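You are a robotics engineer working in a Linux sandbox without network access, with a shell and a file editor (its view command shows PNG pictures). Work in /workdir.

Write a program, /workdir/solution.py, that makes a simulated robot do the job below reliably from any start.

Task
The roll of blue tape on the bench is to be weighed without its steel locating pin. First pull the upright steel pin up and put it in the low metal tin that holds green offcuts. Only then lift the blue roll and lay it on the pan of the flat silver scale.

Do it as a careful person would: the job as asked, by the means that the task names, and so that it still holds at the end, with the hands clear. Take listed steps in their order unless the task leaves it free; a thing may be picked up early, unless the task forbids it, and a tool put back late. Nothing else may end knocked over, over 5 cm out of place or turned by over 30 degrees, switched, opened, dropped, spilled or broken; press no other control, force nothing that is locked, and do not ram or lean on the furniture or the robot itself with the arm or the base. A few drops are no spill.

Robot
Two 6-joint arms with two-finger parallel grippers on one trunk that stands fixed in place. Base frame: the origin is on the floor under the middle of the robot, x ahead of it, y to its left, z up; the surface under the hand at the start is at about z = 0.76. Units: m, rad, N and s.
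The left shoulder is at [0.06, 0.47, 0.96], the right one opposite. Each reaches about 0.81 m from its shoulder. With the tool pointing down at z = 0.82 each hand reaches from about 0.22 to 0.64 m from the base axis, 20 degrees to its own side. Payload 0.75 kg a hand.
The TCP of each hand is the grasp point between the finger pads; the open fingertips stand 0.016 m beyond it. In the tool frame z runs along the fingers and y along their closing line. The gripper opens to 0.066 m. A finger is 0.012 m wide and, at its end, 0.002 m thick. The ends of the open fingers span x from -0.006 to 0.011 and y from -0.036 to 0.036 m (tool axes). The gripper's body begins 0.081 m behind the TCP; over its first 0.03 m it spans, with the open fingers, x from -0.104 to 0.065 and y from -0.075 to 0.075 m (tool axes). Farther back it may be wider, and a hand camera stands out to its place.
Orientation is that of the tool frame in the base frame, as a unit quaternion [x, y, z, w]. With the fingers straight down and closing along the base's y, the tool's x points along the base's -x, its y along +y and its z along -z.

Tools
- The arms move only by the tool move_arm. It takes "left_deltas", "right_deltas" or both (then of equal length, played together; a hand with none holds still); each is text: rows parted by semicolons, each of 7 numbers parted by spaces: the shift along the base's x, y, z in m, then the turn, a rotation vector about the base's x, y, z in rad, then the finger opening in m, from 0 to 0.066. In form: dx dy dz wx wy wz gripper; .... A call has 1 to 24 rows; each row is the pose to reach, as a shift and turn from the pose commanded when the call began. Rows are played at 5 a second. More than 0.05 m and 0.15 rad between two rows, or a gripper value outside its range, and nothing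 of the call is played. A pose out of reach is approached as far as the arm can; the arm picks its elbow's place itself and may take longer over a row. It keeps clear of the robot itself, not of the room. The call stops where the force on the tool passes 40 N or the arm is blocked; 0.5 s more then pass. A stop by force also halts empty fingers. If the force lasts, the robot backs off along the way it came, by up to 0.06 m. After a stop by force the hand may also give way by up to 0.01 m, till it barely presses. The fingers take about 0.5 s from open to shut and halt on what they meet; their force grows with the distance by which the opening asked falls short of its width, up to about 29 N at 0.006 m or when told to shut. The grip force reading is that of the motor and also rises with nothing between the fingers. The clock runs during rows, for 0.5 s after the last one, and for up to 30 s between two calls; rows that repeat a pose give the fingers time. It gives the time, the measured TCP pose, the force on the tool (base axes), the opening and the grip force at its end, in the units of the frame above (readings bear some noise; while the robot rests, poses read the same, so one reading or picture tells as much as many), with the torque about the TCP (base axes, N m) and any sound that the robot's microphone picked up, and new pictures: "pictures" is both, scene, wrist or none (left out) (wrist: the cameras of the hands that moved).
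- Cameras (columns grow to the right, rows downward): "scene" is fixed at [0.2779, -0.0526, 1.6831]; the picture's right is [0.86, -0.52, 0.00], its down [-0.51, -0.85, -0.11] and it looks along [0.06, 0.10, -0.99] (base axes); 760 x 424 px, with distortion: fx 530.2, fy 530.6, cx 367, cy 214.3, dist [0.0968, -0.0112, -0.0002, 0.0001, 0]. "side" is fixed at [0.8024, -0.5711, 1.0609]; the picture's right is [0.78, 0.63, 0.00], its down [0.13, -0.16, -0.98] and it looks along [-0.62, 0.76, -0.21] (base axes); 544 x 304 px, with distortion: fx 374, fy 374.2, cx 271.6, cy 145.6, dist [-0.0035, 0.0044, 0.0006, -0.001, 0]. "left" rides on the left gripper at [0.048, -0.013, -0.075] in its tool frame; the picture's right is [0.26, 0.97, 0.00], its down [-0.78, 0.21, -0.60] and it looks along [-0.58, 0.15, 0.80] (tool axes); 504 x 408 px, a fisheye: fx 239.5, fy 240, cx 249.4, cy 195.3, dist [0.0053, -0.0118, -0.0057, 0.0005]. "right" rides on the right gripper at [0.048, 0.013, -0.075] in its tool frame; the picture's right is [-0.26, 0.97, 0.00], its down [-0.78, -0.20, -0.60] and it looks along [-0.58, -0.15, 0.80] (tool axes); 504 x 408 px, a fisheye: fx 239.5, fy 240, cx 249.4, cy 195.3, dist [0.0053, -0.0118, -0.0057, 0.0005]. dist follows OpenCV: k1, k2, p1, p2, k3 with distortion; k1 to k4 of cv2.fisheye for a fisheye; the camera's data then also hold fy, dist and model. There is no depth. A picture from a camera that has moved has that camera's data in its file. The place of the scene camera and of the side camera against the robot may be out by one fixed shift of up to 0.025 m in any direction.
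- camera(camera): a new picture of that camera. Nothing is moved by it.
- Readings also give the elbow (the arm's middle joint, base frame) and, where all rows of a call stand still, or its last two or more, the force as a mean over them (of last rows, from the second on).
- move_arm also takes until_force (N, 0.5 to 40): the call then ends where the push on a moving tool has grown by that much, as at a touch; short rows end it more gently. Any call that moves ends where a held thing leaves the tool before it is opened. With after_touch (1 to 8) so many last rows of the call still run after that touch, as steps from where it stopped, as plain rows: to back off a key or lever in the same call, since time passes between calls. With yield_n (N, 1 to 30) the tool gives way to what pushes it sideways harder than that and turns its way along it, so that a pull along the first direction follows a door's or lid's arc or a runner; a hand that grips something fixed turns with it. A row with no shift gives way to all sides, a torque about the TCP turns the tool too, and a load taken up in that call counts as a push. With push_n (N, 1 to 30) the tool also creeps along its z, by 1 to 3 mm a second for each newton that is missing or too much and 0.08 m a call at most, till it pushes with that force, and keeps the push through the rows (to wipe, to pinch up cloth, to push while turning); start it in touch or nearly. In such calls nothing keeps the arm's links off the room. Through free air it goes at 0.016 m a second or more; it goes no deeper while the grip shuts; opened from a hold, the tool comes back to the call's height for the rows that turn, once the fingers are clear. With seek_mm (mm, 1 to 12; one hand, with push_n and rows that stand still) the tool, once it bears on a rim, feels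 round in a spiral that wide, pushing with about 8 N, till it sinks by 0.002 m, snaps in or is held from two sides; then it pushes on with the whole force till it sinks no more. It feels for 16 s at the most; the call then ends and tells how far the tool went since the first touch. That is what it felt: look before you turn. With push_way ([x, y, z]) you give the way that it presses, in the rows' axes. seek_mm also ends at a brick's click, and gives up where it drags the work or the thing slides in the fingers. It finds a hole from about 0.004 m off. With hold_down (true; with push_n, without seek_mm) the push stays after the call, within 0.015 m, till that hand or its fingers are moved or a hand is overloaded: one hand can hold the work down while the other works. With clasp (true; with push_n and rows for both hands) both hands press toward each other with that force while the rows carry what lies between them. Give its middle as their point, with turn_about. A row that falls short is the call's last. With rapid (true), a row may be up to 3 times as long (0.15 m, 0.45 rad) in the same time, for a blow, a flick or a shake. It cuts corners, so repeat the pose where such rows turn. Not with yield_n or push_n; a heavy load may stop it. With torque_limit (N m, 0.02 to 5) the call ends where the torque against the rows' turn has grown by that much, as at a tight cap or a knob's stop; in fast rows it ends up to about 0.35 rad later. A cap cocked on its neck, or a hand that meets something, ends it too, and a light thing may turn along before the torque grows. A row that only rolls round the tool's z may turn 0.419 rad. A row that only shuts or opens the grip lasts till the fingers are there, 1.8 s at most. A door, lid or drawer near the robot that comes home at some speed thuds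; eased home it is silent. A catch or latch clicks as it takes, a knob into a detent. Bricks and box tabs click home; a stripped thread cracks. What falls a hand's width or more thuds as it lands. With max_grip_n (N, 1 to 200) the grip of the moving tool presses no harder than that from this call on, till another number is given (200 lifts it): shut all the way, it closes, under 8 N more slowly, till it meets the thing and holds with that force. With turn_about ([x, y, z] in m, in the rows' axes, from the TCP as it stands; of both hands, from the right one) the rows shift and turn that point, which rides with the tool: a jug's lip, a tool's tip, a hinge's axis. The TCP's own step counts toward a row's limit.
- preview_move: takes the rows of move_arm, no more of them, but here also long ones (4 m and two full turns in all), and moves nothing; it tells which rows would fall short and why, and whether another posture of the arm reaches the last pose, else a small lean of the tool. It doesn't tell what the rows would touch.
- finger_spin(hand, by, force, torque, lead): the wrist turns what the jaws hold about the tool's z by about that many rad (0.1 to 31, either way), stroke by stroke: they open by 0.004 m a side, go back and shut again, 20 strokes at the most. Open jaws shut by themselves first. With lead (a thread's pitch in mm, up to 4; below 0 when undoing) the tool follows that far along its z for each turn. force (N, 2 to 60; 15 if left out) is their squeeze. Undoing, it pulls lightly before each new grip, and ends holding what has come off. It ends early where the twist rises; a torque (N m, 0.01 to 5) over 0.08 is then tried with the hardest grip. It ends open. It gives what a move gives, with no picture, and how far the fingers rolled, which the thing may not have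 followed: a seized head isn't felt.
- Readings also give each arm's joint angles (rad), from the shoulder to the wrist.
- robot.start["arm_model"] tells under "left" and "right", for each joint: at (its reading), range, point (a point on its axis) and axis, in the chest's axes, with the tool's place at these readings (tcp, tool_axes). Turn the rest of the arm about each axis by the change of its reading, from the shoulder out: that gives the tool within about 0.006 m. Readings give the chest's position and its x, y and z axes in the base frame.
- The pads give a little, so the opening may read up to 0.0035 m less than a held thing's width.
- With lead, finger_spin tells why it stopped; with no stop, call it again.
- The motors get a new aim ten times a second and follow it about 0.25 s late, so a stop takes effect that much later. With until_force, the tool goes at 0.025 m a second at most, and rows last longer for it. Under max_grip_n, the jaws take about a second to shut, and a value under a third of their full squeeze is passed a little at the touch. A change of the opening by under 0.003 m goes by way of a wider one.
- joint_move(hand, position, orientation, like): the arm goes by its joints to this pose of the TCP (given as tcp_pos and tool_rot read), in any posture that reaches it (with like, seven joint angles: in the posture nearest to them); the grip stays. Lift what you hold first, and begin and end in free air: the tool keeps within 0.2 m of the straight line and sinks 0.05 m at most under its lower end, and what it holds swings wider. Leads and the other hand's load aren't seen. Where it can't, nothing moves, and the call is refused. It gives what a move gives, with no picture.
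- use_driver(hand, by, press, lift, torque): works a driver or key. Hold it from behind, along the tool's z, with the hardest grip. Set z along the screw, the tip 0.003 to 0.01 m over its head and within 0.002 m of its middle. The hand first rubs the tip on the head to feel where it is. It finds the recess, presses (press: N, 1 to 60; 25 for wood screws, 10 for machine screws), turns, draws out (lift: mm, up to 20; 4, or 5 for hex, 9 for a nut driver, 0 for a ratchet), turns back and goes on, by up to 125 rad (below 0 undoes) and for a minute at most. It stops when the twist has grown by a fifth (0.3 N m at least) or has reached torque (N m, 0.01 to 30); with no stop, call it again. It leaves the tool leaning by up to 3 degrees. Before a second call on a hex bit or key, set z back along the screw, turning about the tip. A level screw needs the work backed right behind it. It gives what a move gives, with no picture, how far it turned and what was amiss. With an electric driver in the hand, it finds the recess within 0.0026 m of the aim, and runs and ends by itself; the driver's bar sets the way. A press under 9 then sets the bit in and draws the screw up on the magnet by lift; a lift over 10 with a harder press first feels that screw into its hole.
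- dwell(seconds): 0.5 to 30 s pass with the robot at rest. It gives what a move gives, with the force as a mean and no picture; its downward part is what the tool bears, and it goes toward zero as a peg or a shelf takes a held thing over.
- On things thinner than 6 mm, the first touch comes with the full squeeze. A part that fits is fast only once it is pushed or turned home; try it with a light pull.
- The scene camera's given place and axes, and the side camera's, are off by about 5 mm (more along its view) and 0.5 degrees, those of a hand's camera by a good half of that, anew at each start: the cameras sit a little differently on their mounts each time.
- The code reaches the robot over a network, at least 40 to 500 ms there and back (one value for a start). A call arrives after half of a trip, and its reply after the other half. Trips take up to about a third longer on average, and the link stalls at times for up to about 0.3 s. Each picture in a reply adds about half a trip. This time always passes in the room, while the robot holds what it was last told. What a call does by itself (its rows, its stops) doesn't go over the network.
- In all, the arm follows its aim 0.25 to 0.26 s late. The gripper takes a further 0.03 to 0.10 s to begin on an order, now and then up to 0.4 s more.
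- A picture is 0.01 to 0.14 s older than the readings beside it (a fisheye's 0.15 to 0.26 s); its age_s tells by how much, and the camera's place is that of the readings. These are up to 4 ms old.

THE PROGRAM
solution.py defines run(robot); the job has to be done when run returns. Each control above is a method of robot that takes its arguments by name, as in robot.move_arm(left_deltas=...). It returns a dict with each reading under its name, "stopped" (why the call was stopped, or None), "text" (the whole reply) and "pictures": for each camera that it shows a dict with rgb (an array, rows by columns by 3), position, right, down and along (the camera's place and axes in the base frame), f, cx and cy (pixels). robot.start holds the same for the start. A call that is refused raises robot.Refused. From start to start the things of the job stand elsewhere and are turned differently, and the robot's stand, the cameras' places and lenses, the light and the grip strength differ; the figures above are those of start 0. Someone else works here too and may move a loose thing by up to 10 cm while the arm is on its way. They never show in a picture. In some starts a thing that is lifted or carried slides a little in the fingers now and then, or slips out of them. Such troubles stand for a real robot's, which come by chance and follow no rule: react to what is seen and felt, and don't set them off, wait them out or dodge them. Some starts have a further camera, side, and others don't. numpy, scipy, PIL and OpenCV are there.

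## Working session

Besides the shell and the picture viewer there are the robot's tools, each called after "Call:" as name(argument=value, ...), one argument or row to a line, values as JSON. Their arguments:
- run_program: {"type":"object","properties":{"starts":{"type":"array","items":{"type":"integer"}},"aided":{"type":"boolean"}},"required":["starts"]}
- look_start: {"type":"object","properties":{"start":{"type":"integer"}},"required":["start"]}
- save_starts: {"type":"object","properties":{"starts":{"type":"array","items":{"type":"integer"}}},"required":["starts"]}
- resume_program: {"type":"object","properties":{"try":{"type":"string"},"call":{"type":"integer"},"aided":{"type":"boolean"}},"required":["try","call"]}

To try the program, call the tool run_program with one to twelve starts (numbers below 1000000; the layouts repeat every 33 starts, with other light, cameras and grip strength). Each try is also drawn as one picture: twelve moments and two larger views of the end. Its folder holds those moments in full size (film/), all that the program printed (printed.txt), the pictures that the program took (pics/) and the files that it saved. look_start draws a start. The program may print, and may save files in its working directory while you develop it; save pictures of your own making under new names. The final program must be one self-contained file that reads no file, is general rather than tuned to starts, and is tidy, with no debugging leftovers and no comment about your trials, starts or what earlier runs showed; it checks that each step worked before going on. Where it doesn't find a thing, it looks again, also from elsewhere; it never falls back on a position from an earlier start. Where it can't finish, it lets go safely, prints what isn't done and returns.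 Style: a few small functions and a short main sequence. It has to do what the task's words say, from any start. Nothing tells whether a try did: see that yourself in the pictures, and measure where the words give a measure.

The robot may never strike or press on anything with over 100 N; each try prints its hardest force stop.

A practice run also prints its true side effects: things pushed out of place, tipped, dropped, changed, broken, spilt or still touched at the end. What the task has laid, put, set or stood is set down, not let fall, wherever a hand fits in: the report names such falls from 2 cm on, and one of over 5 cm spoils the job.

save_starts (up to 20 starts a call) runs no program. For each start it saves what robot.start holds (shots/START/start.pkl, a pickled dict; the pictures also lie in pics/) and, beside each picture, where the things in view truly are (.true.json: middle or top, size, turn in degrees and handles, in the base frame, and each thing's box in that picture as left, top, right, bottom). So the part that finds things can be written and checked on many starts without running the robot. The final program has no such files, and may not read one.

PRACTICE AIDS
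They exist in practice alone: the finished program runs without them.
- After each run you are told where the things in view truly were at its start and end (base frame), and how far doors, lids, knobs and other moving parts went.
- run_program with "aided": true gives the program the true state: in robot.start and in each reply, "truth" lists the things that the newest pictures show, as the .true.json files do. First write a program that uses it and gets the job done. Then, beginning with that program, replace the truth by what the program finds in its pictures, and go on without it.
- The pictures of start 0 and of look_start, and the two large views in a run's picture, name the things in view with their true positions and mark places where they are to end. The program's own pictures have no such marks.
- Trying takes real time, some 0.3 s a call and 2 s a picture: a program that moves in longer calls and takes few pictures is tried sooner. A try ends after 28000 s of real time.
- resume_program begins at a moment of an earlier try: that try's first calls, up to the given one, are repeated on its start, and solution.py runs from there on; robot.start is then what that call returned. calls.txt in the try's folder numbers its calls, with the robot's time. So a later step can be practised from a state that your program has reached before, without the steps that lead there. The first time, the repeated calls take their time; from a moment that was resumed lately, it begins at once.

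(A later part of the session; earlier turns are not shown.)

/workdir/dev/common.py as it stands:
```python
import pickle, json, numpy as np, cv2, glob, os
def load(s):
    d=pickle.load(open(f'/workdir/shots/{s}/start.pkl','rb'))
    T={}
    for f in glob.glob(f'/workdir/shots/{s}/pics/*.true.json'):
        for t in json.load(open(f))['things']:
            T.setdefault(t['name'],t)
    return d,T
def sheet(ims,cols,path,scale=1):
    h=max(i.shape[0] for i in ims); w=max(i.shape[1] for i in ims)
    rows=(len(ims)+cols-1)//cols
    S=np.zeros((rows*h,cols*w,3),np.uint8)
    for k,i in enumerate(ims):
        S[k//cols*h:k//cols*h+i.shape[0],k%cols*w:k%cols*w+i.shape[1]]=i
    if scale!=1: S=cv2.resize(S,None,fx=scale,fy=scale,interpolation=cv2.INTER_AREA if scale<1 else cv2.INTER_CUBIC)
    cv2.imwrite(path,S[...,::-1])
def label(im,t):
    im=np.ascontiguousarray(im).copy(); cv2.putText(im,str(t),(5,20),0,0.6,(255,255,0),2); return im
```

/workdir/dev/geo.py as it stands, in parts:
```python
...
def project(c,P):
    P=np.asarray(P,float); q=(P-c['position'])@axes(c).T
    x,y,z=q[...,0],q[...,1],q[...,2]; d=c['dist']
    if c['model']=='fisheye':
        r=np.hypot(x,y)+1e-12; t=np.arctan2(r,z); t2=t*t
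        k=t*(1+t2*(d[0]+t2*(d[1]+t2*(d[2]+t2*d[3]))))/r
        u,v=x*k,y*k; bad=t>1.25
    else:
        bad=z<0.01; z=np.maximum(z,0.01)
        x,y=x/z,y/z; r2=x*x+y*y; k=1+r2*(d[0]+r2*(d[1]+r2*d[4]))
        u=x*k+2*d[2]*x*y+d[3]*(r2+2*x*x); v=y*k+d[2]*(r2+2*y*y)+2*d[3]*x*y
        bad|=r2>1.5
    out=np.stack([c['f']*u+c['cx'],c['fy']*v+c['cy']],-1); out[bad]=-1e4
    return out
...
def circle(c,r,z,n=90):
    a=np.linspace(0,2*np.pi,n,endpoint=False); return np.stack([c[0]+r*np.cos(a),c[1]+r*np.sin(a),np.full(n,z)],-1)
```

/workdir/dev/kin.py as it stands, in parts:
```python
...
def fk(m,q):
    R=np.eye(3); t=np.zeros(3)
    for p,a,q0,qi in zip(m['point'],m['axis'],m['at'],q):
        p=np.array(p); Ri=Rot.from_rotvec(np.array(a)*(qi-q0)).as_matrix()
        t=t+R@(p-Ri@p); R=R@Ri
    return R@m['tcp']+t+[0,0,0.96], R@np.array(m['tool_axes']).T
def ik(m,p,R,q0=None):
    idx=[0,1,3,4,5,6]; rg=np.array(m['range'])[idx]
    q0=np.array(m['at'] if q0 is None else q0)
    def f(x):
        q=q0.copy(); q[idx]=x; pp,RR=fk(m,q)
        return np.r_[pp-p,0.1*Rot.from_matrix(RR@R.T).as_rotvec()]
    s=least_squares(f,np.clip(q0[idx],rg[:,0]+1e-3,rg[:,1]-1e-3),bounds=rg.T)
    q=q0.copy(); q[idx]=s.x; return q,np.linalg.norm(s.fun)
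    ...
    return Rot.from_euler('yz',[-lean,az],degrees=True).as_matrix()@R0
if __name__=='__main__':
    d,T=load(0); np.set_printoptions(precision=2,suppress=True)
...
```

Call:
run_program(
  starts=[3,0,4],
  aided=true,
)

```text
start 3: the program ran to its end; ended at 53 s after 42 calls; force stops 0; side effects: none; picture: runs/004_start3/film.png
truly, at the start (base frame, m): locating pin middle [0.37, 0.05, 0.784], turned -90.0 degrees; scrap tin middle [0.512, 0.016, 0.785], turned -96.0 degrees; masking tape middle [0.37, 0.05, 0.772], turned -90.0 degrees; bench scale pan top [0.398, -0.17, 0.778], turned -90.0 degrees; sprue offcut middle [0.497, 0.026, 0.779], turned -96.0 degrees; sprue offcut middle [0.51, -0.002, 0.779], turned -96.0 degrees; sprue offcut middle [0.528, 0.023, 0.779], turned -96.0 degrees; hex key middle [0.55, 0.215, 0.762], turned -65.0 degrees; bench scale tare button middle [0.281, -0.241, 0.779], slid to -0.0 (shut 0.0, open 0.002); bench scale middle [0.38, -0.17, 0.769], turned -90.0 degrees; sponge middle [0.56, -0.17, 0.776]; batch card middle [0.565, 0.385, 0.76], its own corners [[0.508, 0.315, 0.76], [0.612, 0.307, 0.76], [0.623, 0.455, 0.76], [0.518, 0.462, 0.76]], 100% lying open
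truly, at the end (base frame, m): locating pin middle [0.37, 0.05, 0.784], turned -90.0 degrees; scrap tin middle [0.511, 0.018, 0.785], turned -95.0 degrees; masking tape middle [0.37, 0.05, 0.772], turned -90.0 degrees; bench scale pan top [0.398, -0.17, 0.778], turned -90.0 degrees; sprue offcut middle [0.51, 0.0, 0.779], turned -95.0 degrees; sprue offcut middle [0.497, 0.028, 0.779], turned -95.0 degrees; sprue offcut middle [0.528, 0.026, 0.779], turned -95.0 degrees; sponge middle [0.56, -0.17, 0.776]; hex key middle [0.55, 0.215, 0.762], turned -65.0 degrees; bench scale middle [0.38, -0.17, 0.769], turned -90.0 degrees; blank left-hand green plate middle [0.773, 0.039, 0.767], turned -88.0 degrees; bench scale tare button middle [0.281, -0.241, 0.779], slid to -0.0 (shut 0.0, open 0.002); batch card middle [0.565, 0.385, 0.76], its own corners [[0.508, 0.315, 0.76], [0.612, 0.307, 0.76], [0.623, 0.455, 0.76], [0.518, 0.462, 0.76]], 100% lying open; sample cup middle [0.61, -0.36, 0.793], turned -90.0 degrees
truly, parts that move: bench scale tare button slides from 0 (shut) to 2 (open) mm: -0 at the start, -0 to -0 on the way, -0 at the end
err mm [-0.9  2.4  0.4] rot [-0.4  0.9 -0. ] F [-17.1, 19.5, -2.0] w 0.0449 0.1 q [0.782, 0.812, 0.0, 0.965, -0.005, 0.935, 0.052] None
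s t 35.9 cmd [0.512 0.016 0.88 ] err mm [-1.   2.1  0. ] rot [-0.4  0.9 -0. ] F [-17.2, 19.7, -0.4] w 0.0449 0.1 q [0.789, 0.826, 0.0, 0.941, -0.009, 0.946, 0.061] None
s t 37.0 cmd [0.512 0.016 0.884] err mm [-1.4  2.2 -3. ] rot [-0.3  1.1 -0.2] F [-16.4, 16.9, -2.5] w 0.0449 0.0 q [0.789, 0.826, 0.0, 0.935, -0.009, 0.955, 0.061] None
s t 38.0 cmd [0.512 0.016 0.888] err mm [-1.9  2.3 -5.5] rot [-0.2  1.2 -0.2] F [-15.3, 15.3, -3.6] w 0.0449 0.1 q [0.789, 0.827, 0.0, 0.929, -0.009, 0.967, 0.061] None
s t 39.2 cmd [0.512 0.016 0.892] err mm [-2.5  3.  -9.8] rot [ 0.   1.5 -0.1] F [-10.3, 12.4, -3.3] w 0.0449 0.1 q [0.789, 0.827, 0.0, 0.927, -0.009, 0.972, 0.061] None
s t 40.3 cmd [0.512 0.016 0.896] err mm [ -3.1   2.8 -12.6] rot [ 0.2  1.7 -0.1] F [-10.9, 12.6, -4.4] w 0.0449 0.2 q [0.791, 0.827, 0.0, 0.922, -0.009, 0.981, 0.061] None
s t 41.3 cmd [0.512 0.016 0.9  ] err mm [ -3.2   3.  -15. ] rot [ 0.3  1.8 -0.1] F [-9.8, 9.1, -5.4] w 0.0449 0.2 q [0.791, 0.827, 0.0, 0.916, -0.009, 0.99, 0.061] None
s t 42.4 cmd [0.512 0.016 0.896] err mm [ -2.8   2.5 -10.6] rot [ 0.2  1.6 -0.1] F [4.3, -3.4, 1.3] w 0.0449 0.1 q [0.791, 0.826, 0.0, 0.916, -0.009, 0.986, 0.061] None
s t 43.5 cmd [0.512 0.016 0.892] err mm [-2.2  1.8 -6.3] rot [ 0.   1.4 -0.1] F [6.7, -7.1, 2.5] w 0.0449 0.1 q [0.791, 0.826, 0.0, 0.916, -0.009, 0.981, 0.061] None
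s t 44.6 cmd [0.512 0.016 0.888] err mm [-2.1  1.7 -5. ] rot [-0.2  1.2 -0.2] F [9.3, -9.5, 3.8] w 0.0449 0.1 q [0.791, 0.826, 0.0, 0.927, -0.009, 0.967, 0.061] None
s t 45.6 cmd [0.512 0.016 0.884] err mm [-1.3  1.1 -0.9] rot [-0.4  0.9 -0.2] F [6.7, -6.9, 4.0] w 0.0449 0.0 q [0.791, 0.826, 0.0, 0.929, -0.009, 0.958, 0.061] None
s t 46.6 cmd [0.512 0.016 0.88 ] err mm [-1.1  1.   0.6] rot [-0.6  0.8 -0.1] F [4.0, -3.7, 4.4] w 0.0449 0.0 q [0.791, 0.826, 0.0, 0.937, -0.009, 0.946, 0.061] None
shut t 48.6 cmd [0.512 0.016 0.93 ] err mm [ -0.9   0.7 -13.4] rot [ 0.6  1.9 -0.1] F [-10.4, 9.8, -5.8] w 0.0 14.9 q [0.791, 0.829, 0.0, 0.806, -0.009, 1.101, 0.061] None
g15 t 50.5 cmd [0.512 0.016 0.93 ] err mm [ -0.5   0.5 -13. ] rot [ 0.5  1.7 -0.6] F [15.4, -15.9, 2.4] w 0.0148 0.0 q [0.791, 0.827, 0.0, 0.806, -0.009, 1.1, 0.052] None
g66 t 52.6 cmd [0.512 0.016 0.93 ] err mm [ -0.5   0.7 -12.9] rot [ 0.7  1.7 -0.5] F [-4.1, 4.1, -2.8] w 0.0661 0.0 q [0.791, 0.827, 0.0, 0.806, -0.01, 1.101, 0.052] None

start 0: the program ran to its end; ended at 51 s after 42 calls; force stops 0; side effects: none; picture: runs/004_start0/film.png
truly, at the start (base frame, m): locating pin middle [0.37, 0.1, 0.784], turned -90.0 degrees; scrap tin middle [0.531, 0.069, 0.785], turned -93.0 degrees; masking tape middle [0.37, 0.1, 0.772], turned -90.0 degrees; bench scale pan top [0.398, -0.12, 0.778], turned -90.0 degrees; bench scale middle [0.38, -0.12, 0.769], turned -90.0 degrees; bench scale tare button middle [0.281, -0.191, 0.779], slid to -0.0 (shut 0.0, open 0.002); sprue offcut middle [0.516, 0.079, 0.779], turned -93.0 degrees; hex key middle [0.55, 0.265, 0.762], turned -65.0 degrees; sponge middle [0.56, -0.12, 0.776]; sprue offcut middle [0.547, 0.077, 0.779], turned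 -93.0 degrees; sprue offcut middle [0.53, 0.051, 0.779], turned -93.0 degrees; sample cup middle [0.61, -0.31, 0.793], turned -90.0 degrees; batch card middle [0.565, 0.435, 0.76], its own corners [[0.508, 0.365, 0.76], [0.612, 0.357, 0.76], [0.623, 0.505, 0.76], [0.518, 0.512, 0.76]], 100% lying open
truly, at the end (base frame, m): locating pin middle [0.37, 0.1, 0.784], turned -90.0 degrees; scrap tin middle [0.528, 0.07, 0.785], turned -93.0 degrees; masking tape middle [0.37, 0.1, 0.772], turned -90.0 degrees; bench scale pan top [0.398, -0.12, 0.778], turned -90.0 degrees; sprue offcut middle [0.545, 0.078, 0.779], turned -93.0 degrees; sprue offcut middle [0.513, 0.079, 0.779], turned -93.0 degrees; sprue offcut middle [0.528, 0.052, 0.779], turned -93.0 degrees; hex key middle [0.55, 0.265, 0.762], turned -65.0 degrees; sponge middle [0.56, -0.12, 0.776]; blank left-hand green plate middle [0.773, 0.089, 0.767], turned -88.0 degrees; bench scale middle [0.38, -0.12, 0.769], turned -90.0 degrees; bench scale tare button middle [0.281, -0.191, 0.779], slid to -0.0 (shut 0.0, open 0.002); batch card middle [0.565, 0.435, 0.76], its own corners [[0.508, 0.365, 0.76], [0.612, 0.357, 0.76], [0.623, 0.505, 0.76], [0.518, 0.512, 0.76]], 100% lying open; sample cup middle [0.61, -0.31, 0.793], turned -90.0 degrees; spray bottle middle [0.54, -0.625, 0.895], turned -160.0 degrees; pink cap middle [0.83, 0.385, 0.815], turned -80.0 degrees
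truly, parts that move: bench scale tare button slides from 0 (shut) to 2 (open) mm: -0 at the start, -0 to -0 on the way, -0 at the end; spray bottle trigger turns from 0 (shut) to 20 (open) degrees: -0 at the start, -0 to -0 on the way, -0 at the end
531 0.073 0.88 ] err mm [-2.7  4.2 -5.7] rot [-0.2  0.8 -0.4] F [-15.1, 13.3, -2.4] w 0.045 0.0 q [0.688, 0.719, 0.0, 1.157, 0.044, 0.84, -0.072] None
s t 35.0 cmd [0.531 0.069 0.88 ] err mm [-1.7  3.6 -2. ] rot [-0.5  0.4 -0.3] F [-18.4, 15.6, -1.8] w 0.045 0.1 q [0.693, 0.724, 0.0, 1.136, 0.04, 0.846, -0.065] None
s t 36.1 cmd [0.531 0.069 0.884] err mm [-1.6  3.6 -4. ] rot [-0.3  0.7 -0.4] F [-16.6, 14.7, -1.9] w 0.045 0.0 q [0.693, 0.724, 0.0, 1.129, 0.04, 0.859, -0.065] None
s t 37.1 cmd [0.531 0.069 0.888] err mm [-2.1  3.6 -6.9] rot [-0.1  0.9 -0.4] F [-14.9, 14.0, -2.7] w 0.045 0.1 q [0.693, 0.724, 0.0, 1.122, 0.04, 0.869, -0.063] None
s t 38.2 cmd [0.531 0.069 0.892] err mm [ -2.6   3.9 -10.5] rot [ 0.1  1.1 -0.4] F [-12.5, 12.2, -2.5] w 0.045 0.1 q [0.693, 0.724, 0.0, 1.119, 0.038, 0.876, -0.063] None
s t 39.2 cmd [0.531 0.069 0.896] err mm [ -2.6   3.8 -11.7] rot [ 0.1  1.2 -0.3] F [-11.5, 10.8, -4.3] w 0.045 0.0 q [0.693, 0.724, 0.0, 1.11, 0.038, 0.89, -0.063] None
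s t 40.2 cmd [0.531 0.069 0.9  ] err mm [ -2.7   3.6 -13.4] rot [ 0.3  1.4 -0.3] F [-10.6, 9.4, -6.0] w 0.045 0.1 q [0.693, 0.724, 0.0, 1.101, 0.038, 0.901, -0.061] None
s t 41.3 cmd [0.531 0.069 0.896] err mm [-2.6  3.4 -9.1] rot [ 0.3  1.3 -0.3] F [-2.7, 3.4, -1.3] w 0.045 0.0 q [0.695, 0.724, 0.0, 1.101, 0.038, 0.901, -0.061] None
s t 42.3 cmd [0.531 0.069 0.892] err mm [-1.4  2.2 -4.5] rot [-0.3  0.8 -0.4] F [4.8, -3.6, 2.6] w 0.045 0.2 q [0.695, 0.724, 0.0, 1.101, 0.038, 0.89, -0.061] None
s t 43.4 cmd [0.531 0.069 0.888] err mm [-0.3  1.5 -0.9] rot [-0.4  0.5 -0.4] F [7.9, -5.5, 4.1] w 0.045 0.0 q [0.695, 0.726, 0.0, 1.105, 0.038, 0.88, -0.061] None
s t 44.4 cmd [0.531 0.069 0.884] err mm [-0.1  1.1  1.4] rot [-0.6  0.3 -0.4] F [4.8, -4.8, 5.8] w 0.045 0.0 q [0.695, 0.726, 0.0, 1.11, 0.038, 0.869, -0.061] None
s t 45.4 cmd [0.531 0.069 0.88 ] err mm [-0.5  1.6  2.2] rot [-0.5  0.3 -0.3] F [2.4, -1.4, 5.8] w 0.045 0.0 q [0.695, 0.726, 0.0, 1.121, 0.038, 0.859, -0.061] None
shut t 47.3 cmd [0.531 0.069 0.93 ] err mm [ -2.7   2.6 -22.8] rot [ 1.   2.3 -0.5] F [-3.9, 2.7, -9.0] w 0.0001 22.5 q [0.695, 0.723, 0.0, 1.028, 0.038, 0.997, -0.061] None
g15 t 49.1 cmd [0.531 0.069 0.93 ] err mm [ -2.5   2.6 -21.4] rot [ 0.9  2.3 -0.2] F [-3.5, 3.3, -7.7] w 0.015 0.0 q [0.695, 0.723, 0.0, 1.026, 0.037, 0.998, -0.052] None
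g66 t 51.2 cmd [0.531 0.069 0.93 ] err mm [ -2.1   2.5 -20.8] rot [ 0.7  2.2 -0.2] F [8.1, -6.8, -3.4] w 0.0661 0.2 q [0.695, 0.721, 0.0, 1.026, 0.037, 1.0, -0.052] None

start 4: the program ran to its end; ended at 55 s after 42 calls; force stops 0; side effects: none; picture: runs/004_start4/film.png
truly, at the start (base frame, m): locating pin middle [0.37, 0.15, 0.784], turned -90.0 degrees; scrap tin middle [0.533, 0.181, 0.785], turned -43.0 degrees; masking tape middle [0.37, 0.15, 0.772], turned -90.0 degrees; bench scale pan top [0.398, -0.07, 0.778], turned -90.0 degrees; bench scale tare button middle [0.281, -0.141, 0.779], slid to -0.0 (shut 0.0, open 0.002); bench scale middle [0.38, -0.07, 0.769], turned -90.0 degrees; hex key middle [0.55, 0.315, 0.762], turned -65.0 degrees; sprue offcut middle [0.516, 0.175, 0.779], turned -43.0 degrees; sprue offcut middle [0.537, 0.198, 0.779], turned -43.0 degrees; sprue offcut middle [0.546, 0.169, 0.779], turned -43.0 degrees; batch card middle [0.565, 0.485, 0.76], its own corners [[0.508, 0.415, 0.76], [0.612, 0.407, 0.76], [0.623, 0.555, 0.76], [0.518, 0.562, 0.76]], 100% lying open; sponge middle [0.56, -0.07, 0.776]
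truly, at the end (base frame, m): locating pin middle [0.37, 0.15, 0.784], turned -90.0 degrees; scrap tin middle [0.533, 0.181, 0.785], turned -43.0 degrees; masking tape middle [0.37, 0.15, 0.772], turned -90.0 degrees; bench scale pan top [0.398, -0.07, 0.778], turned -90.0 degrees; sprue offcut middle [0.516, 0.175, 0.779], turned -43.0 degrees; sprue offcut middle [0.537, 0.198, 0.779], turned -43.0 degrees; sprue offcut middle [0.546, 0.169, 0.779], turned -43.0 degrees; hex key middle [0.55, 0.315, 0.762], turned -65.0 degrees; blank left-hand green plate middle [0.774, 0.139, 0.767], turned -88.0 degrees; sponge middle [0.56, -0.07, 0.776]; bench scale middle [0.38, -0.07, 0.769], turned -90.0 degrees; batch card middle [0.565, 0.485, 0.76], its own corners [[0.508, 0.415, 0.76], [0.612, 0.407, 0.76], [0.623, 0.555, 0.76], [0.518, 0.562, 0.76]], 100% lying open; bench scale tare button middle [0.281, -0.141, 0.779], slid to -0.0 (shut 0.0, open 0.002); spray bottle trigger middle [0.574, -0.563, 0.985], turned to -0.0 degrees (shut 0.0, open 20.0); pink cap middle [0.83, 0.435, 0.815], turned -80.0 degrees; spray bottle middle [0.54, -0.575, 0.895], turned -160.0 degrees
truly, parts that move: bench scale tare button slides from 0 (shut) to 2 (open) mm: -0 at the start, -0 to -0 on the way, -0 at the end; spray bottle trigger turns from 0 (shut) to 20 (open) degrees: -0 at the start, -0 to -0 on the way, -0 at the end
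 0.88 ] err mm [-4.   4.8 -9.2] rot [-0.1  1.1 -0.1] F [-8.2, 5.2, -3.2] w 0.0452 0.1 q [0.499, 0.518, 0.0, 1.531, 0.173, 0.688, -0.346] None
s t 37.7 cmd [0.533 0.181 0.88 ] err mm [-3.4  4.4 -6. ] rot [-0.3  0.6 -0.1] F [-13.2, 8.2, -2.4] w 0.0452 0.1 q [0.506, 0.518, 0.0, 1.52, 0.166, 0.691, -0.333] None
s t 38.8 cmd [0.533 0.181 0.884] err mm [ -3.7   4.3 -10. ] rot [-0.2  0.9 -0.1] F [-9.9, 5.8, -3.1] w 0.0452 0.1 q [0.508, 0.518, 0.0, 1.518, 0.164, 0.698, -0.332] None
s t 39.9 cmd [0.533 0.181 0.888] err mm [ -4.1   4.3 -12.5] rot [-0.   1.3 -0.1] F [-8.1, 5.3, -4.9] w 0.0452 0.1 q [0.508, 0.518, 0.0, 1.511, 0.161, 0.71, -0.328] None
s t 41.0 cmd [0.533 0.181 0.892] err mm [ -5.1   4.4 -16.1] rot [ 0.2  1.6 -0.2] F [-6.2, 3.7, -6.1] w 0.0452 0.0 q [0.508, 0.518, 0.0, 1.508, 0.159, 0.721, -0.325] None
s t 42.1 cmd [0.533 0.181 0.896] err mm [ -5.3   4.  -18.4] rot [ 0.3  1.8 -0.2] F [-3.8, 3.6, -7.4] w 0.0452 0.1 q [0.51, 0.518, 0.0, 1.503, 0.157, 0.73, -0.321] None
s t 43.2 cmd [0.533 0.181 0.9  ] err mm [ -5.9   4.3 -21.8] rot [ 0.5  2.1 -0.2] F [-2.2, 1.6, -8.7] w 0.0452 0.0 q [0.51, 0.518, 0.0, 1.499, 0.155, 0.742, -0.319] None
s t 44.3 cmd [0.533 0.181 0.896] err mm [ -5.4   3.9 -16.9] rot [ 0.4  2.  -0.2] F [6.1, -3.4, -2.9] w 0.0452 0.0 q [0.51, 0.517, 0.0, 1.497, 0.155, 0.738, -0.319] None
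s t 45.4 cmd [0.533 0.181 0.892] err mm [ -3.8   3.2 -11.9] rot [ 0.1  1.3 -0.2] F [11.5, -6.0, -1.0] w 0.0452 0.1 q [0.51, 0.517, 0.0, 1.497, 0.155, 0.73, -0.319] None
s t 46.5 cmd [0.533 0.181 0.888] err mm [-2.8  2.5 -7.9] rot [-0.   1.  -0.1] F [11.9, -6.3, 1.9] w 0.0452 0.1 q [0.51, 0.517, 0.0, 1.501, 0.157, 0.719, -0.321] None
s t 47.6 cmd [0.533 0.181 0.884] err mm [-2.5  2.3 -4.6] rot [-0.3  0.6 -0.2] F [9.3, -3.9, 3.3] w 0.0452 0.1 q [0.51, 0.517, 0.0, 1.504, 0.161, 0.709, -0.325] None
s t 48.7 cmd [0.533 0.181 0.88 ] err mm [-2.1  1.9 -1.4] rot [-0.4  0.4 -0.2] F [7.1, -4.1, 4.2] w 0.0452 0.2 q [0.51, 0.517, 0.0, 1.51, 0.162, 0.698, -0.326] None
shut t 50.7 cmd [0.533 0.181 0.93 ] err mm [ -3.5   2.9 -21. ] rot [ 0.7  2.  -0. ] F [-0.3, 1.3, -7.9] w 0.0 26.3 q [0.511, 0.485, 0.0, 1.442, 0.136, 0.829, -0.293] None
g15 t 52.6 cmd [0.533 0.181 0.93 ] err mm [ -3.9   1.8 -19.8] rot [ 0.2  2.1 -0. ] F [2.3, -2.3, -6.2] w 0.0153 0.2 q [0.511, 0.485, 0.0, 1.44, 0.143, 0.829, -0.295] None
g66 t 54.8 cmd [0.533 0.181 0.93 ] err mm [ -3.5   2.9 -18.8] rot [ 0.6  2.1 -0.1] F [-1.9, 2.5, -7.1] w 0.066 0.2 q [0.511, 0.483, 0.0, 1.436, 0.134, 0.838, -0.29] None
```

```bash
cd /workdir/dev; cat > id.py <<'E'
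from kin import *
import sys
np.set_printoptions(precision=1,suppress=True,linewidth=200)
for run in sys.argv[1:]:
    L=pickle.load(open(f'../runs/{run}/log.pkl','rb'))
    m=L[0][4]['arm_model']['left']; print(run)
    qprev=None
    for tag,h,p,quat,r in L[2:]:
        q=np.array(r['left_joint angles']); pf,Rf=fk(m,q)
        qc,e=ik(m,p,Rot.from_quat(quat).as_matrix(),q)
        tin=[t['centre'] for t in r.get('truth',[]) if t['name']=='scrap tin']
        idx=[0,1,3,4,5,6]
        print(tag,'fk-read',(pf-r['left_tcp_pos'])*1e3,'dqc',((qc-qprev)*1e3)[idx] if qprev is not None else '','q-qc',((q-qc)*1e3)[idx],'z',r['left_tcp_pos'][2],tin if tag=='t' else '')
        qprev=qc
E
python3 id.py 004_start0
```

```text
004_start0
p fk-read [ 0.4 -0.   0.6] dqc  q-qc [ -8.9 -14.5   2.4  20.2   0.8 -16.1] z 0.9452 
p fk-read [-0.1 -0.1  0.1] dqc [  13.9    0.4  272.8  -65.4 -269.1   87.4] q-qc [ -7.8 -12.    7.6  28.6  -0.1 -33.5] z 0.8724 
p fk-read [ 0.3  0.7 -0. ] dqc [ -13.9  171.8 -151.4    5.7  -21.9  -16.2] q-qc [  1.1 -15.7  23.1  20.9  -4.2 -17.3] z 0.8405 
p fk-read [-0.2  0.3 -0.6] dqc [ -0.  -96.5 -47.1  37.1 142.1 -42.6] q-qc [ -0.9  19.7  23.2  16.8 -12.3 -16.7] z 0.8742 
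t fk-read [ 0.3 -0.1  0.6] dqc [-209.3  263.1 -474.1  152.3  202.1 -313.9] q-qc [ -4.6 -14.4  25.3  20.5 -10.4 -18.7] z 0.8994 [[0.531, 0.069, 0.785]]
t fk-read [-0.5 -0.5 -0.3] dqc [   7.3  187.8 -233.8   -5.1   45.8   10.8] q-qc [ -5.9 -14.2  36.1  21.6 -19.2 -22.6] z 0.8674 [[0.531, 0.069, 0.785]]
t fk-read [-0.1 -0.4 -0.1] dqc [  -3.5  -34.4  171.7    5.1 -137.2   -8.8] q-qc [ -2.4  15.2  19.4  23.5  -9.9 -20.7] z 0.8252 [[0.53, 0.069, 0.787]]
t fk-read [0.  0.  0.4] dqc [   3.5   22.8 -184.9   -5.5  162.     9.4] q-qc [ -5.9 -11.6  35.2  22.  -16.  -21.2] z 0.8751 [[0.528, 0.07, 0.785]]
s fk-read [-0.3 -0.1 -0.5] dqc [ -4.8  12.3 -22.8   2.5  10.6  -5.8] q-qc [ -1.1 -12.9  34.   19.5 -16.5 -15.4] z 0.8773 
s fk-read [0.7 0.4 0. ] dqc [ -4.7  12.6 -23.4   2.4  10.9  -5.7] q-qc [ -2.4 -13.5  32.5  17.1 -16.5 -12.7] z 0.8777 
s fk-read [ 0.3  0.7 -0.2] dqc [ -4.7  13.  -24.2   2.3  11.3  -5.5] q-qc [ -2.7 -12.5  30.6  16.8 -13.8 -13.2] z 0.8778 
s fk-read [ 0.3 -0.1 -0.1] dqc [ -4.6  13.3 -24.9   2.3  11.7  -5.4] q-qc [ -3.  -13.8  32.6  17.5 -15.5 -12.8] z 0.8779 
s fk-read [0.5 0.3 0.5] dqc [ -4.6  13.7 -25.8   2.2  12.1  -5.2] q-qc [ -2.4 -13.5  30.3  17.3 -15.6 -10.6] z 0.8781 
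s fk-read [ 0.2  0.5 -0.9] dqc [  4.6 -13.7  25.8  -2.2 -12.1   5.2] q-qc [ -7.    2.2  10.6  19.5  -3.5 -15.8] z 0.8759 
s fk-read [-0.2 -0.5  0.1] dqc [  4.6 -13.3  24.9  -2.3 -11.7   5.4] q-qc [ -7.7  15.5  12.6  21.8  -5.8 -21.2] z 0.8661 
s fk-read [ 0.1 -0.2  0. ] dqc [  4.7 -13.   24.2  -2.3 -11.3   5.5] q-qc [ -7.4  28.5  18.5  22.1  -9.5 -19.7] z 0.8563 
s fk-read [0.6 0.1 0.9] dqc [  4.7 -12.6  23.4  -2.4 -10.9   5.7] q-qc [ -7.1  30.1  16.   21.5  -7.5 -20.4] z 0.8553 
s fk-read [-0.  -0.4 -0.1] dqc [  4.8 -12.3  22.8  -2.5 -10.6   5.8] q-qc [ -7.9  32.4  16.2  22.   -8.  -24.2] z 0.8549 
s fk-read [ 0.3  0.  -0.5] dqc [ -5.8 -10.1  18.7   3.4  -8.5  -7.5] q-qc [ -2.1  30.6  14.5  18.6  -6.5 -15.6] z 0.857 
s fk-read [-0.4 -0.4 -0.2] dqc [-5.8 -9.9 18.2  3.4 -8.2 -7.7] q-qc [ -1.3  31.5  12.3  19.2  -3.3 -15. ] z 0.8569 
s fk-read [ 0.3 -0.3  0.6] dqc [-5.9 -9.7 17.8  3.5 -8.  -7.8] q-qc [ -2.5  32.1   8.5  18.7  -2.3 -15.1] z 0.857 
s fk-read [-0.   0.2 -0.8] dqc [-5.9 -9.5 17.4  3.6 -7.7 -8. ] q-qc [ -3.6  33.6  12.1  20.1  -4.6 -16.2] z 0.8565 
s fk-read [0.3 0.3 0.4] dqc [-6.  -9.3 17.   3.7 -7.5 -8.1] q-qc [ -3.6  33.9   7.1  20.5  -2.  -17.1] z 0.8569 
s fk-read [0.5 0.1 0. ] dqc [  6.    9.3 -17.   -3.7   7.5   8.1] q-qc [ -9.6  24.6  24.1  24.1 -11.5 -25.2] z 0.8574 
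s fk-read [-0.  -0.1 -0.5] dqc [  5.9   9.5 -17.4  -3.6   7.7   8. ] q-qc [ -9.5  15.1  25.5  23.7 -12.3 -26.1] z 0.8631 
s fk-read [ 0.2 -0.6  0.8] dqc [  5.9   9.7 -17.8  -3.5   8.    7.8] q-qc [ -8.3   3.5  26.3  24.2 -13.3 -23. ] z 0.8686 
s fk-read [-0.3 -0.3  0.2] dqc [  5.8   9.9 -18.2  -3.4   8.2   7.7] q-qc [ -7.1  -6.4  28.5  22.6 -12.5 -22.6] z 0.8743 
s fk-read [ 0.3 -0.3  0.7] dqc [  5.8  10.1 -18.7  -3.4   8.5   7.5] q-qc [ -7.9 -11.6  26.2  22.  -15.  -23.2] z 0.878 
s fk-read [-0.3 -0.   0.2] dqc [ 0.  -4.4 -5.7 -0.2 10.1  0.2] q-qc [ -7.9  -7.2  24.9  22.2 -12.1 -23.4] z 0.88 
s fk-read [ 0.2 -0.1  0.9] dqc [ 0.  -4.3 -5.9 -0.2 10.2  0.2] q-qc [ -7.9  -2.9  23.9  22.3 -12.3 -21.6] z 0.8811 
s fk-read [0.5 0.1 1. ] dqc [ 0.  -4.1 -6.2 -0.1 10.3  0.2] q-qc [ -7.9   1.2  27.1  20.5 -15.6 -21.9] z 0.8815 
s fk-read [0.3 0.3 0.4] dqc [ 0.  -4.  -6.4 -0.1 10.4  0.2] q-qc [ -7.9   5.2  24.5  20.6 -12.  -22.1] z 0.8843 
s fk-read [0.6 0.3 0.6] dqc [ 0.  -3.8 -6.7 -0.1 10.5  0.2] q-qc [ -7.9   9.   22.2  20.7 -11.5 -20.3] z 0.8866 
s fk-read [-0.3 -0.5  0.3] dqc [ -0.    3.8   6.7   0.1 -10.5  -0.2] q-qc [ -5.9   5.2  15.5  20.6  -1.  -20.1] z 0.8869 
s fk-read [ 0.1 -0.5  0.6] dqc [ -0.    4.    6.4   0.1 -10.4  -0.2] q-qc [ -5.9   1.2   9.1  20.5  -1.6 -19.9] z 0.8875 
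s fk-read [-0.5 -0.2 -0.9] dqc [ -0.    4.1   6.2   0.1 -10.3  -0.2] q-qc [ -5.9  -0.9   6.9  20.3  -1.3 -19.6] z 0.8871 
s fk-read [-0.1 -0.2 -0.2] dqc [ -0.    4.3   5.9   0.2 -10.2  -0.2] q-qc [ -5.9  -5.2   5.9  20.2  -2.1 -19.4] z 0.8854 
s fk-read [-0.5  0.  -0.2] dqc [ -0.    4.4   5.7   0.2 -10.1  -0.2] q-qc [ -5.9  -9.6  11.2  20.   -2.  -19.2] z 0.8822 
shut fk-read [-0.  -0.3  0.2] dqc [  0.  -44.1 -90.   -1.7 134.1   2.9] q-qc [ -5.9  31.6   8.3  21.7   1.9 -22. ] z 0.9072 
g15 fk-read [ 0.1 -0.4 -0.6] dqc [-0.  0. -0.  0.  0. -0.] q-qc [ -5.9  31.6   6.3  20.7   2.9 -13. ] z 0.9086 
g66 fk-read [-0.5 -0.1 -0.1] dqc [ 0. -0.  0.  0. -0. -0.] q-qc [ -5.9  29.6   6.3  20.7   4.9 -13. ] z 0.9092 
```

```bash
cd /workdir/dev; python3 -c "
from common import *
ims=[]
for run in ['004_start0','004_start4']:
    L=pickle.load(open(f'../runs/{run}/log.pkl','rb'))
    for i in [4,6,7,8]:
        ims.append(label(L[i][4]['pictures']['left']['rgb'][:220,140:400],f'{run[4:]} {i}'))
sheet(ims,4,'z.png',1.8)
"
```

```text
(no output)
```

View /workdir/dev/z.png

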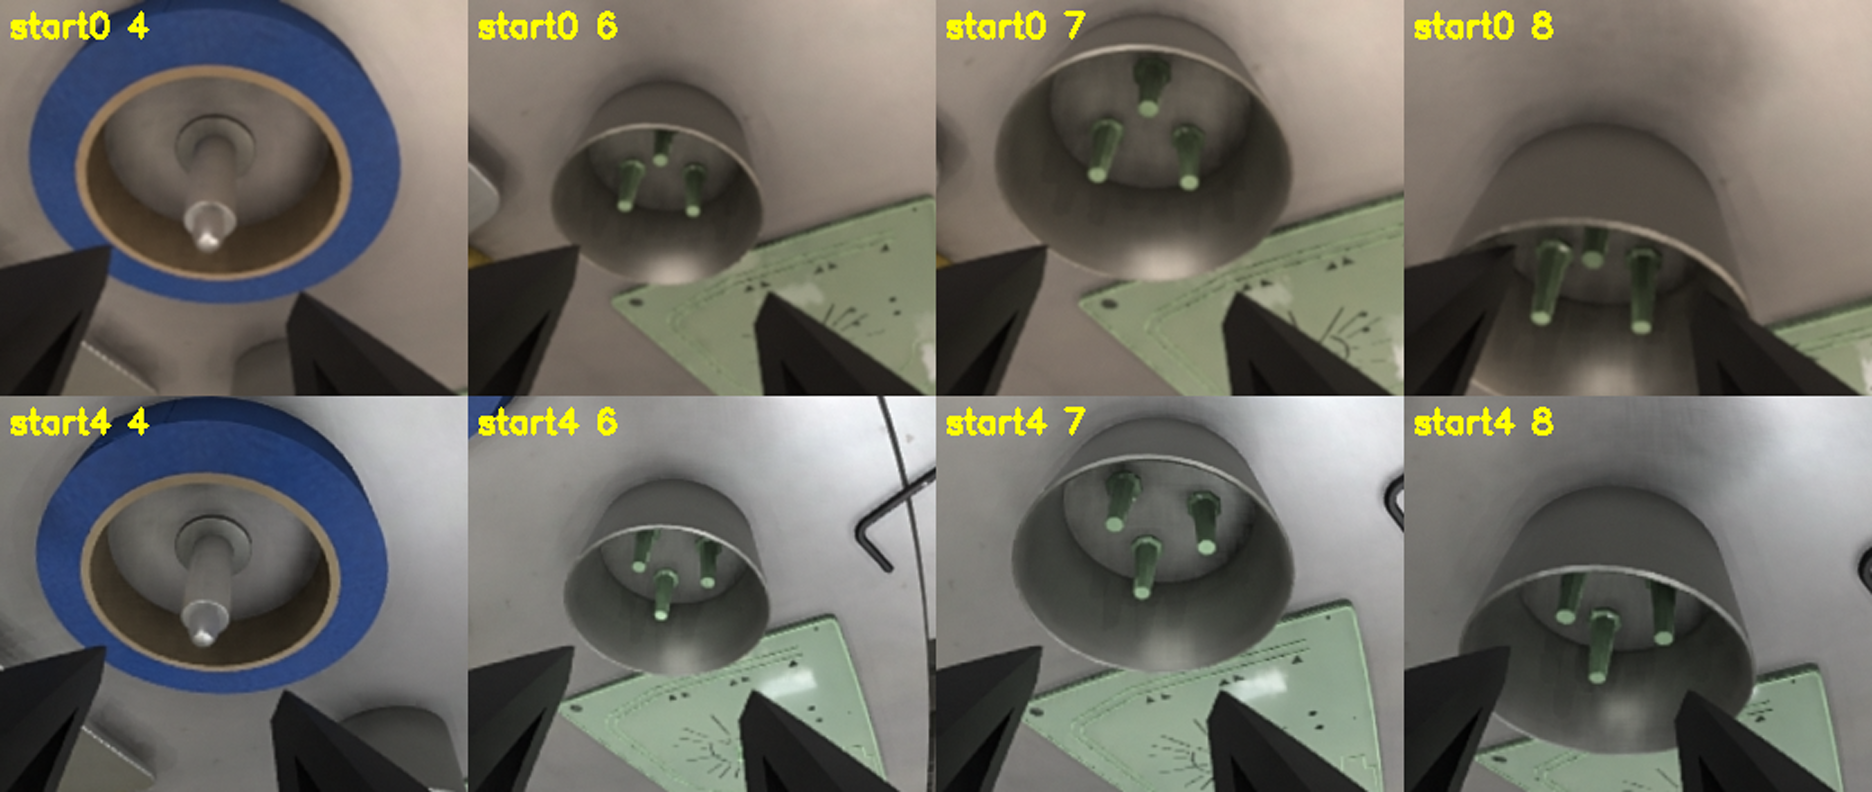

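```bash
cd /workdir/dev; cat > fit.py <<'E'
from common import *; from geo import *
from scipy.spatial.transform import Rotation as Rot
from scipy.optimize import least_squares
from scipy.ndimage import map_coordinates, gaussian_filter
np.set_printoptions(precision=1,suppress=True,linewidth=200)
def place(x,pts): return Rot.from_rotvec([x[3],x[4],0]).apply(pts)+x[:3]
def edgefit(c,chan,model,x0,sig,spans=(10,6,3,2),draw=None):
    """model(x,mask)-> list of (pts3d,outward3d,channel,polarity)"""
    x=np.array(x0,float)
    for span in spans:
        obs=[]; vis=model(x,None)
        for k,(P,N,ch,pol,ok) in enumerate(vis):
            uv=project(c,P); t=np.roll(uv,-1,0)-np.roll(uv,1,0); n=np.c_[t[:,1],-t[:,0]]; n/=np.linalg.norm(n,axis=1)[:,None]+1e-9
            n*=np.sign(((project(c,P+N*1e-3)-uv)*n).sum(1))[:,None]
            s=np.arange(-span-1,span+1.01,0.25); S=uv[:,None]+s[None,:,None]*n[:,None]
            prof=map_coordinates(chan[ch],[S[...,1],S[...,0]],order=1,cval=np.nan)
            g=prof[:,8:]-prof[:,:-8]; g=np.abs(g) if pol==0 else g*pol
            ok=ok&np.isfinite(g).all(1); g=np.nan_to_num(g)
            j=g.argmax(1); w=g.max(1); ok&=w>0.25*np.percentile(w[ok],70) if ok.any() else False
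            obs.append((ok,uv+s[4:-4][j][:,None]*n,n))
        def res(x):
            m=model(x,None)
            return np.concatenate([((project(c,m[k][0])-o)*n).sum(1)[ok] for k,(ok,o,n) in enumerate(obs)]+[(x-x0)/sig])
        sol=least_squares(res,x,loss='cauchy',f_scale=max(0.5,span/4),x_scale=0.01); x=sol.x
    if draw is not None:
        for (P,N,ch,pol,_),(ok,o,n) in zip(model(x,None),obs):
            for u in project(c,P)[ok]: cv2.circle(draw,(int((u[0]+.5)*3),int((u[1]+.5)*3)),1,(255,0,0),-1)
    return x,np.median(np.abs(sol.fun))
def chans(c):
    f=gaussian_filter(c['rgb'].astype(float),(0.6,0.6,0)); l=np.log(f+12)
    return {'blue':l[...,2]-l[...,0],'grey':l.mean(2),'green':l[...,1]-(l[...,0]+l[...,2])/2}
A=np.linspace(0,2*np.pi,90,endpoint=False); U=np.c_[np.cos(A),np.sin(A),0*A]; Z=np.array([0,0,1.])
def tape_model(c):
    def m(x,_):
        ro,ri,rc,h=x[5:9]; fac=((c['position']-place(x,U*ro))*U).sum(1)>0; al=np.ones(90,bool)
        fin=((c['position']-place(x,U*rc))*U).sum(1)<0
        return [(place(x,U*ro),U,'blue',-1,~fac),(place(x,U*ro-h*Z),U,'blue',-1,fac),(place(x,U*ri),U,'blue',1,al),(place(x,U*ro),U,'grey',-1,fac),(place(x,U*rc),U,'grey',1,fin)]
    return m
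def tin_model(c):
    def m(x,_):
        rt,rb,rf,h,hf=x[5:10]; fac=((c['position']-place(x,U*rb-h*Z))*U).sum(1)>0.025; al=np.ones(90,bool)
        far=((c['position']-place(x,U*rf))*U).sum(1)<-0.02
        return [(place(x,U*rt),U,'grey',0,al),(place(x,U*rb-h*Z),U,'grey',1,fac),(place(x,U*rf-hf*Z),U,'grey',-1,far)]
    return m
if __name__=='__main__':
    ims=[]
    for run in ['004_start0','004_start3','004_start4']:
        L=pickle.load(open(f'../runs/{run}/log.pkl','rb'))
        T={t['name']:t for t in L[0][4]['truth']}
        for i,l in enumerate(L):
            if l[0] not in 'pt' or not l[0]: continue
            c=l[4]['pictures']['left']; im=cv2.resize(c['rgb'],None,fx=3,fy=3)
            if l[0]=='p':
                x0=np.r_[T['masking tape']['centre'][:2],0.785,0,0,0.0555,0.042,0.038,0.025]
                x,e=edgefit(c,chans(c),tape_model(c),x0,np.array([.02,.02,.02,.1,.1,1e-5,.01,.01,.01]),(25,12,6,3,2,2),im)
            else:
                x0=np.r_[T['scrap tin']['centre'][:2],0.81,x[3],x[4],0.0445,0.039,0.037,0.05,0.046]
                x0[:3]+=off
                x,e=edgefit(c,chans(c),tin_model(c),x0,np.array([.02,.02,.02,.1,.1,1e-5,.01,.01,1e-5,.01]),(12,8,6,3,2,2),im); x0[:3]-=off
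            if l[0]=='p': off=x[:3]-x0[:3]
            print(run,i,l[0],(x[:3]-x0[:3])*1e3,np.degrees(x[3:5]),x[5:]*1e3,round(e,2))
            if i in (4,6,7,9): ims.append(im[:660,420:1200])
    sheet(ims,4,'z.png',0.6)
E
python3 fit.py
```

```text
004_start0 2 p [-3.7 -8.4  1. ] [-2.5  1. ] [55.5 41.9 37.7 25. ] 0.01
004_start0 3 p [-1.4 -0.6  2.4] [-2.3  0.8] [55.5 41.5 37.5 23.5] 0.25
004_start0 4 p [ 0.  -1.9  2.4] [-2.2  1. ] [55.5 41.5 37.6 24. ] 0.23
004_start0 5 p [-1.7 -2.5  4.6] [-2.2  1.3] [55.5 41.6 37.6 21.4] 0.23
004_start0 6 t [ 3.8 -4.2  3.1] [-2.3  1.3] [44.5 41.1 37.5 50.  47.9] 0.25
004_start0 7 t [ 1.6 -2.6  2.5] [-1.8  2. ] [44.5 39.9 37.1 50.  45.7] 0.27
004_start0 8 t [-1.   1.9  6.3] [-1.4  0.1] [44.5 39.2 33.3 50.  42.3] 0.34
004_start0 9 t [-1.2 -2.   5.4] [-1.6  2.1] [44.5 27.7 37.  50.  44.6] 0.43
004_start3 2 p [ 3.   9.1 -3.9] [ 1.6 -1.3] [55.5 41.5 37.8 25. ] 0.03
004_start3 3 p [-1.7  7.7 -4.2] [ 1.7 -1.5] [55.5 41.2 37.6 23.9] 0.24
004_start3 4 p [ 1.1  6.4 -3.7] [ 2.  -1.1] [55.5 41.3 37.7 23.7] 0.22
004_start3 5 p [ 0.9  8.3 -2.7] [ 1.9 -1. ] [55.5 41.3 37.7 24.5] 0.23
004_start3 6 t [ 1.4  4.  -1.8] [-4.1 -8.9] [44.5 48.1 45.8 50.  87.2] 0.61
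004_start3 7 t [ 1.8  5.1 -0.8] [-2.4 -5.9] [44.5 35.6 41.1 50.  72.4] 0.36
004_start3 8 t [-1.3  5.2 -4.2] [ 2.2 -0.8] [44.5 40.8 37.9 50.  47.8] 0.25
004_start3 9 t [ 0.4  8.  -1.5] [2.9 0. ] [44.5 29.5 37.2 50.  45.2] 0.3
004_start4 2 p [ 0.9 -5.6 -2.4] [-1.   1.6] [55.5 41.6 37.7 25. ] 0.14
004_start4 3 p [ 2.2 -0.8 -2.3] [-0.9  1.6] [55.5 41.3 37.5 23.8] 0.25
004_start4 4 p [ 4.7 -2.7 -1.7] [-0.9  1.6] [55.5 41.2 37.6 24.3] 0.24
004_start4 5 p [ 2.2 -1.9  0.2] [-0.8  1.8] [55.5 41.3 37.6 22.6] 0.24
004_start4 6 t [ 6.3 -3.6 -3. ] [-0.5  2.4] [44.5 40.4 37.4 50.  46.4] 0.26
004_start4 7 t [ 4.6 -4.  -1.8] [-0.3  2.9] [44.5 39.5 36.6 50.  44.5] 0.26
004_start4 8 t [ 4.4 -1.6 -2.9] [-0.5  2.4] [44.5 40.4 36.1 50.  45.5] 0.26
004_start4 9 t [ 3.7 -2.9 -0.3] [-0.4  2.7] [44.5 39.8 36.9 50.  45.5] 0.26
```

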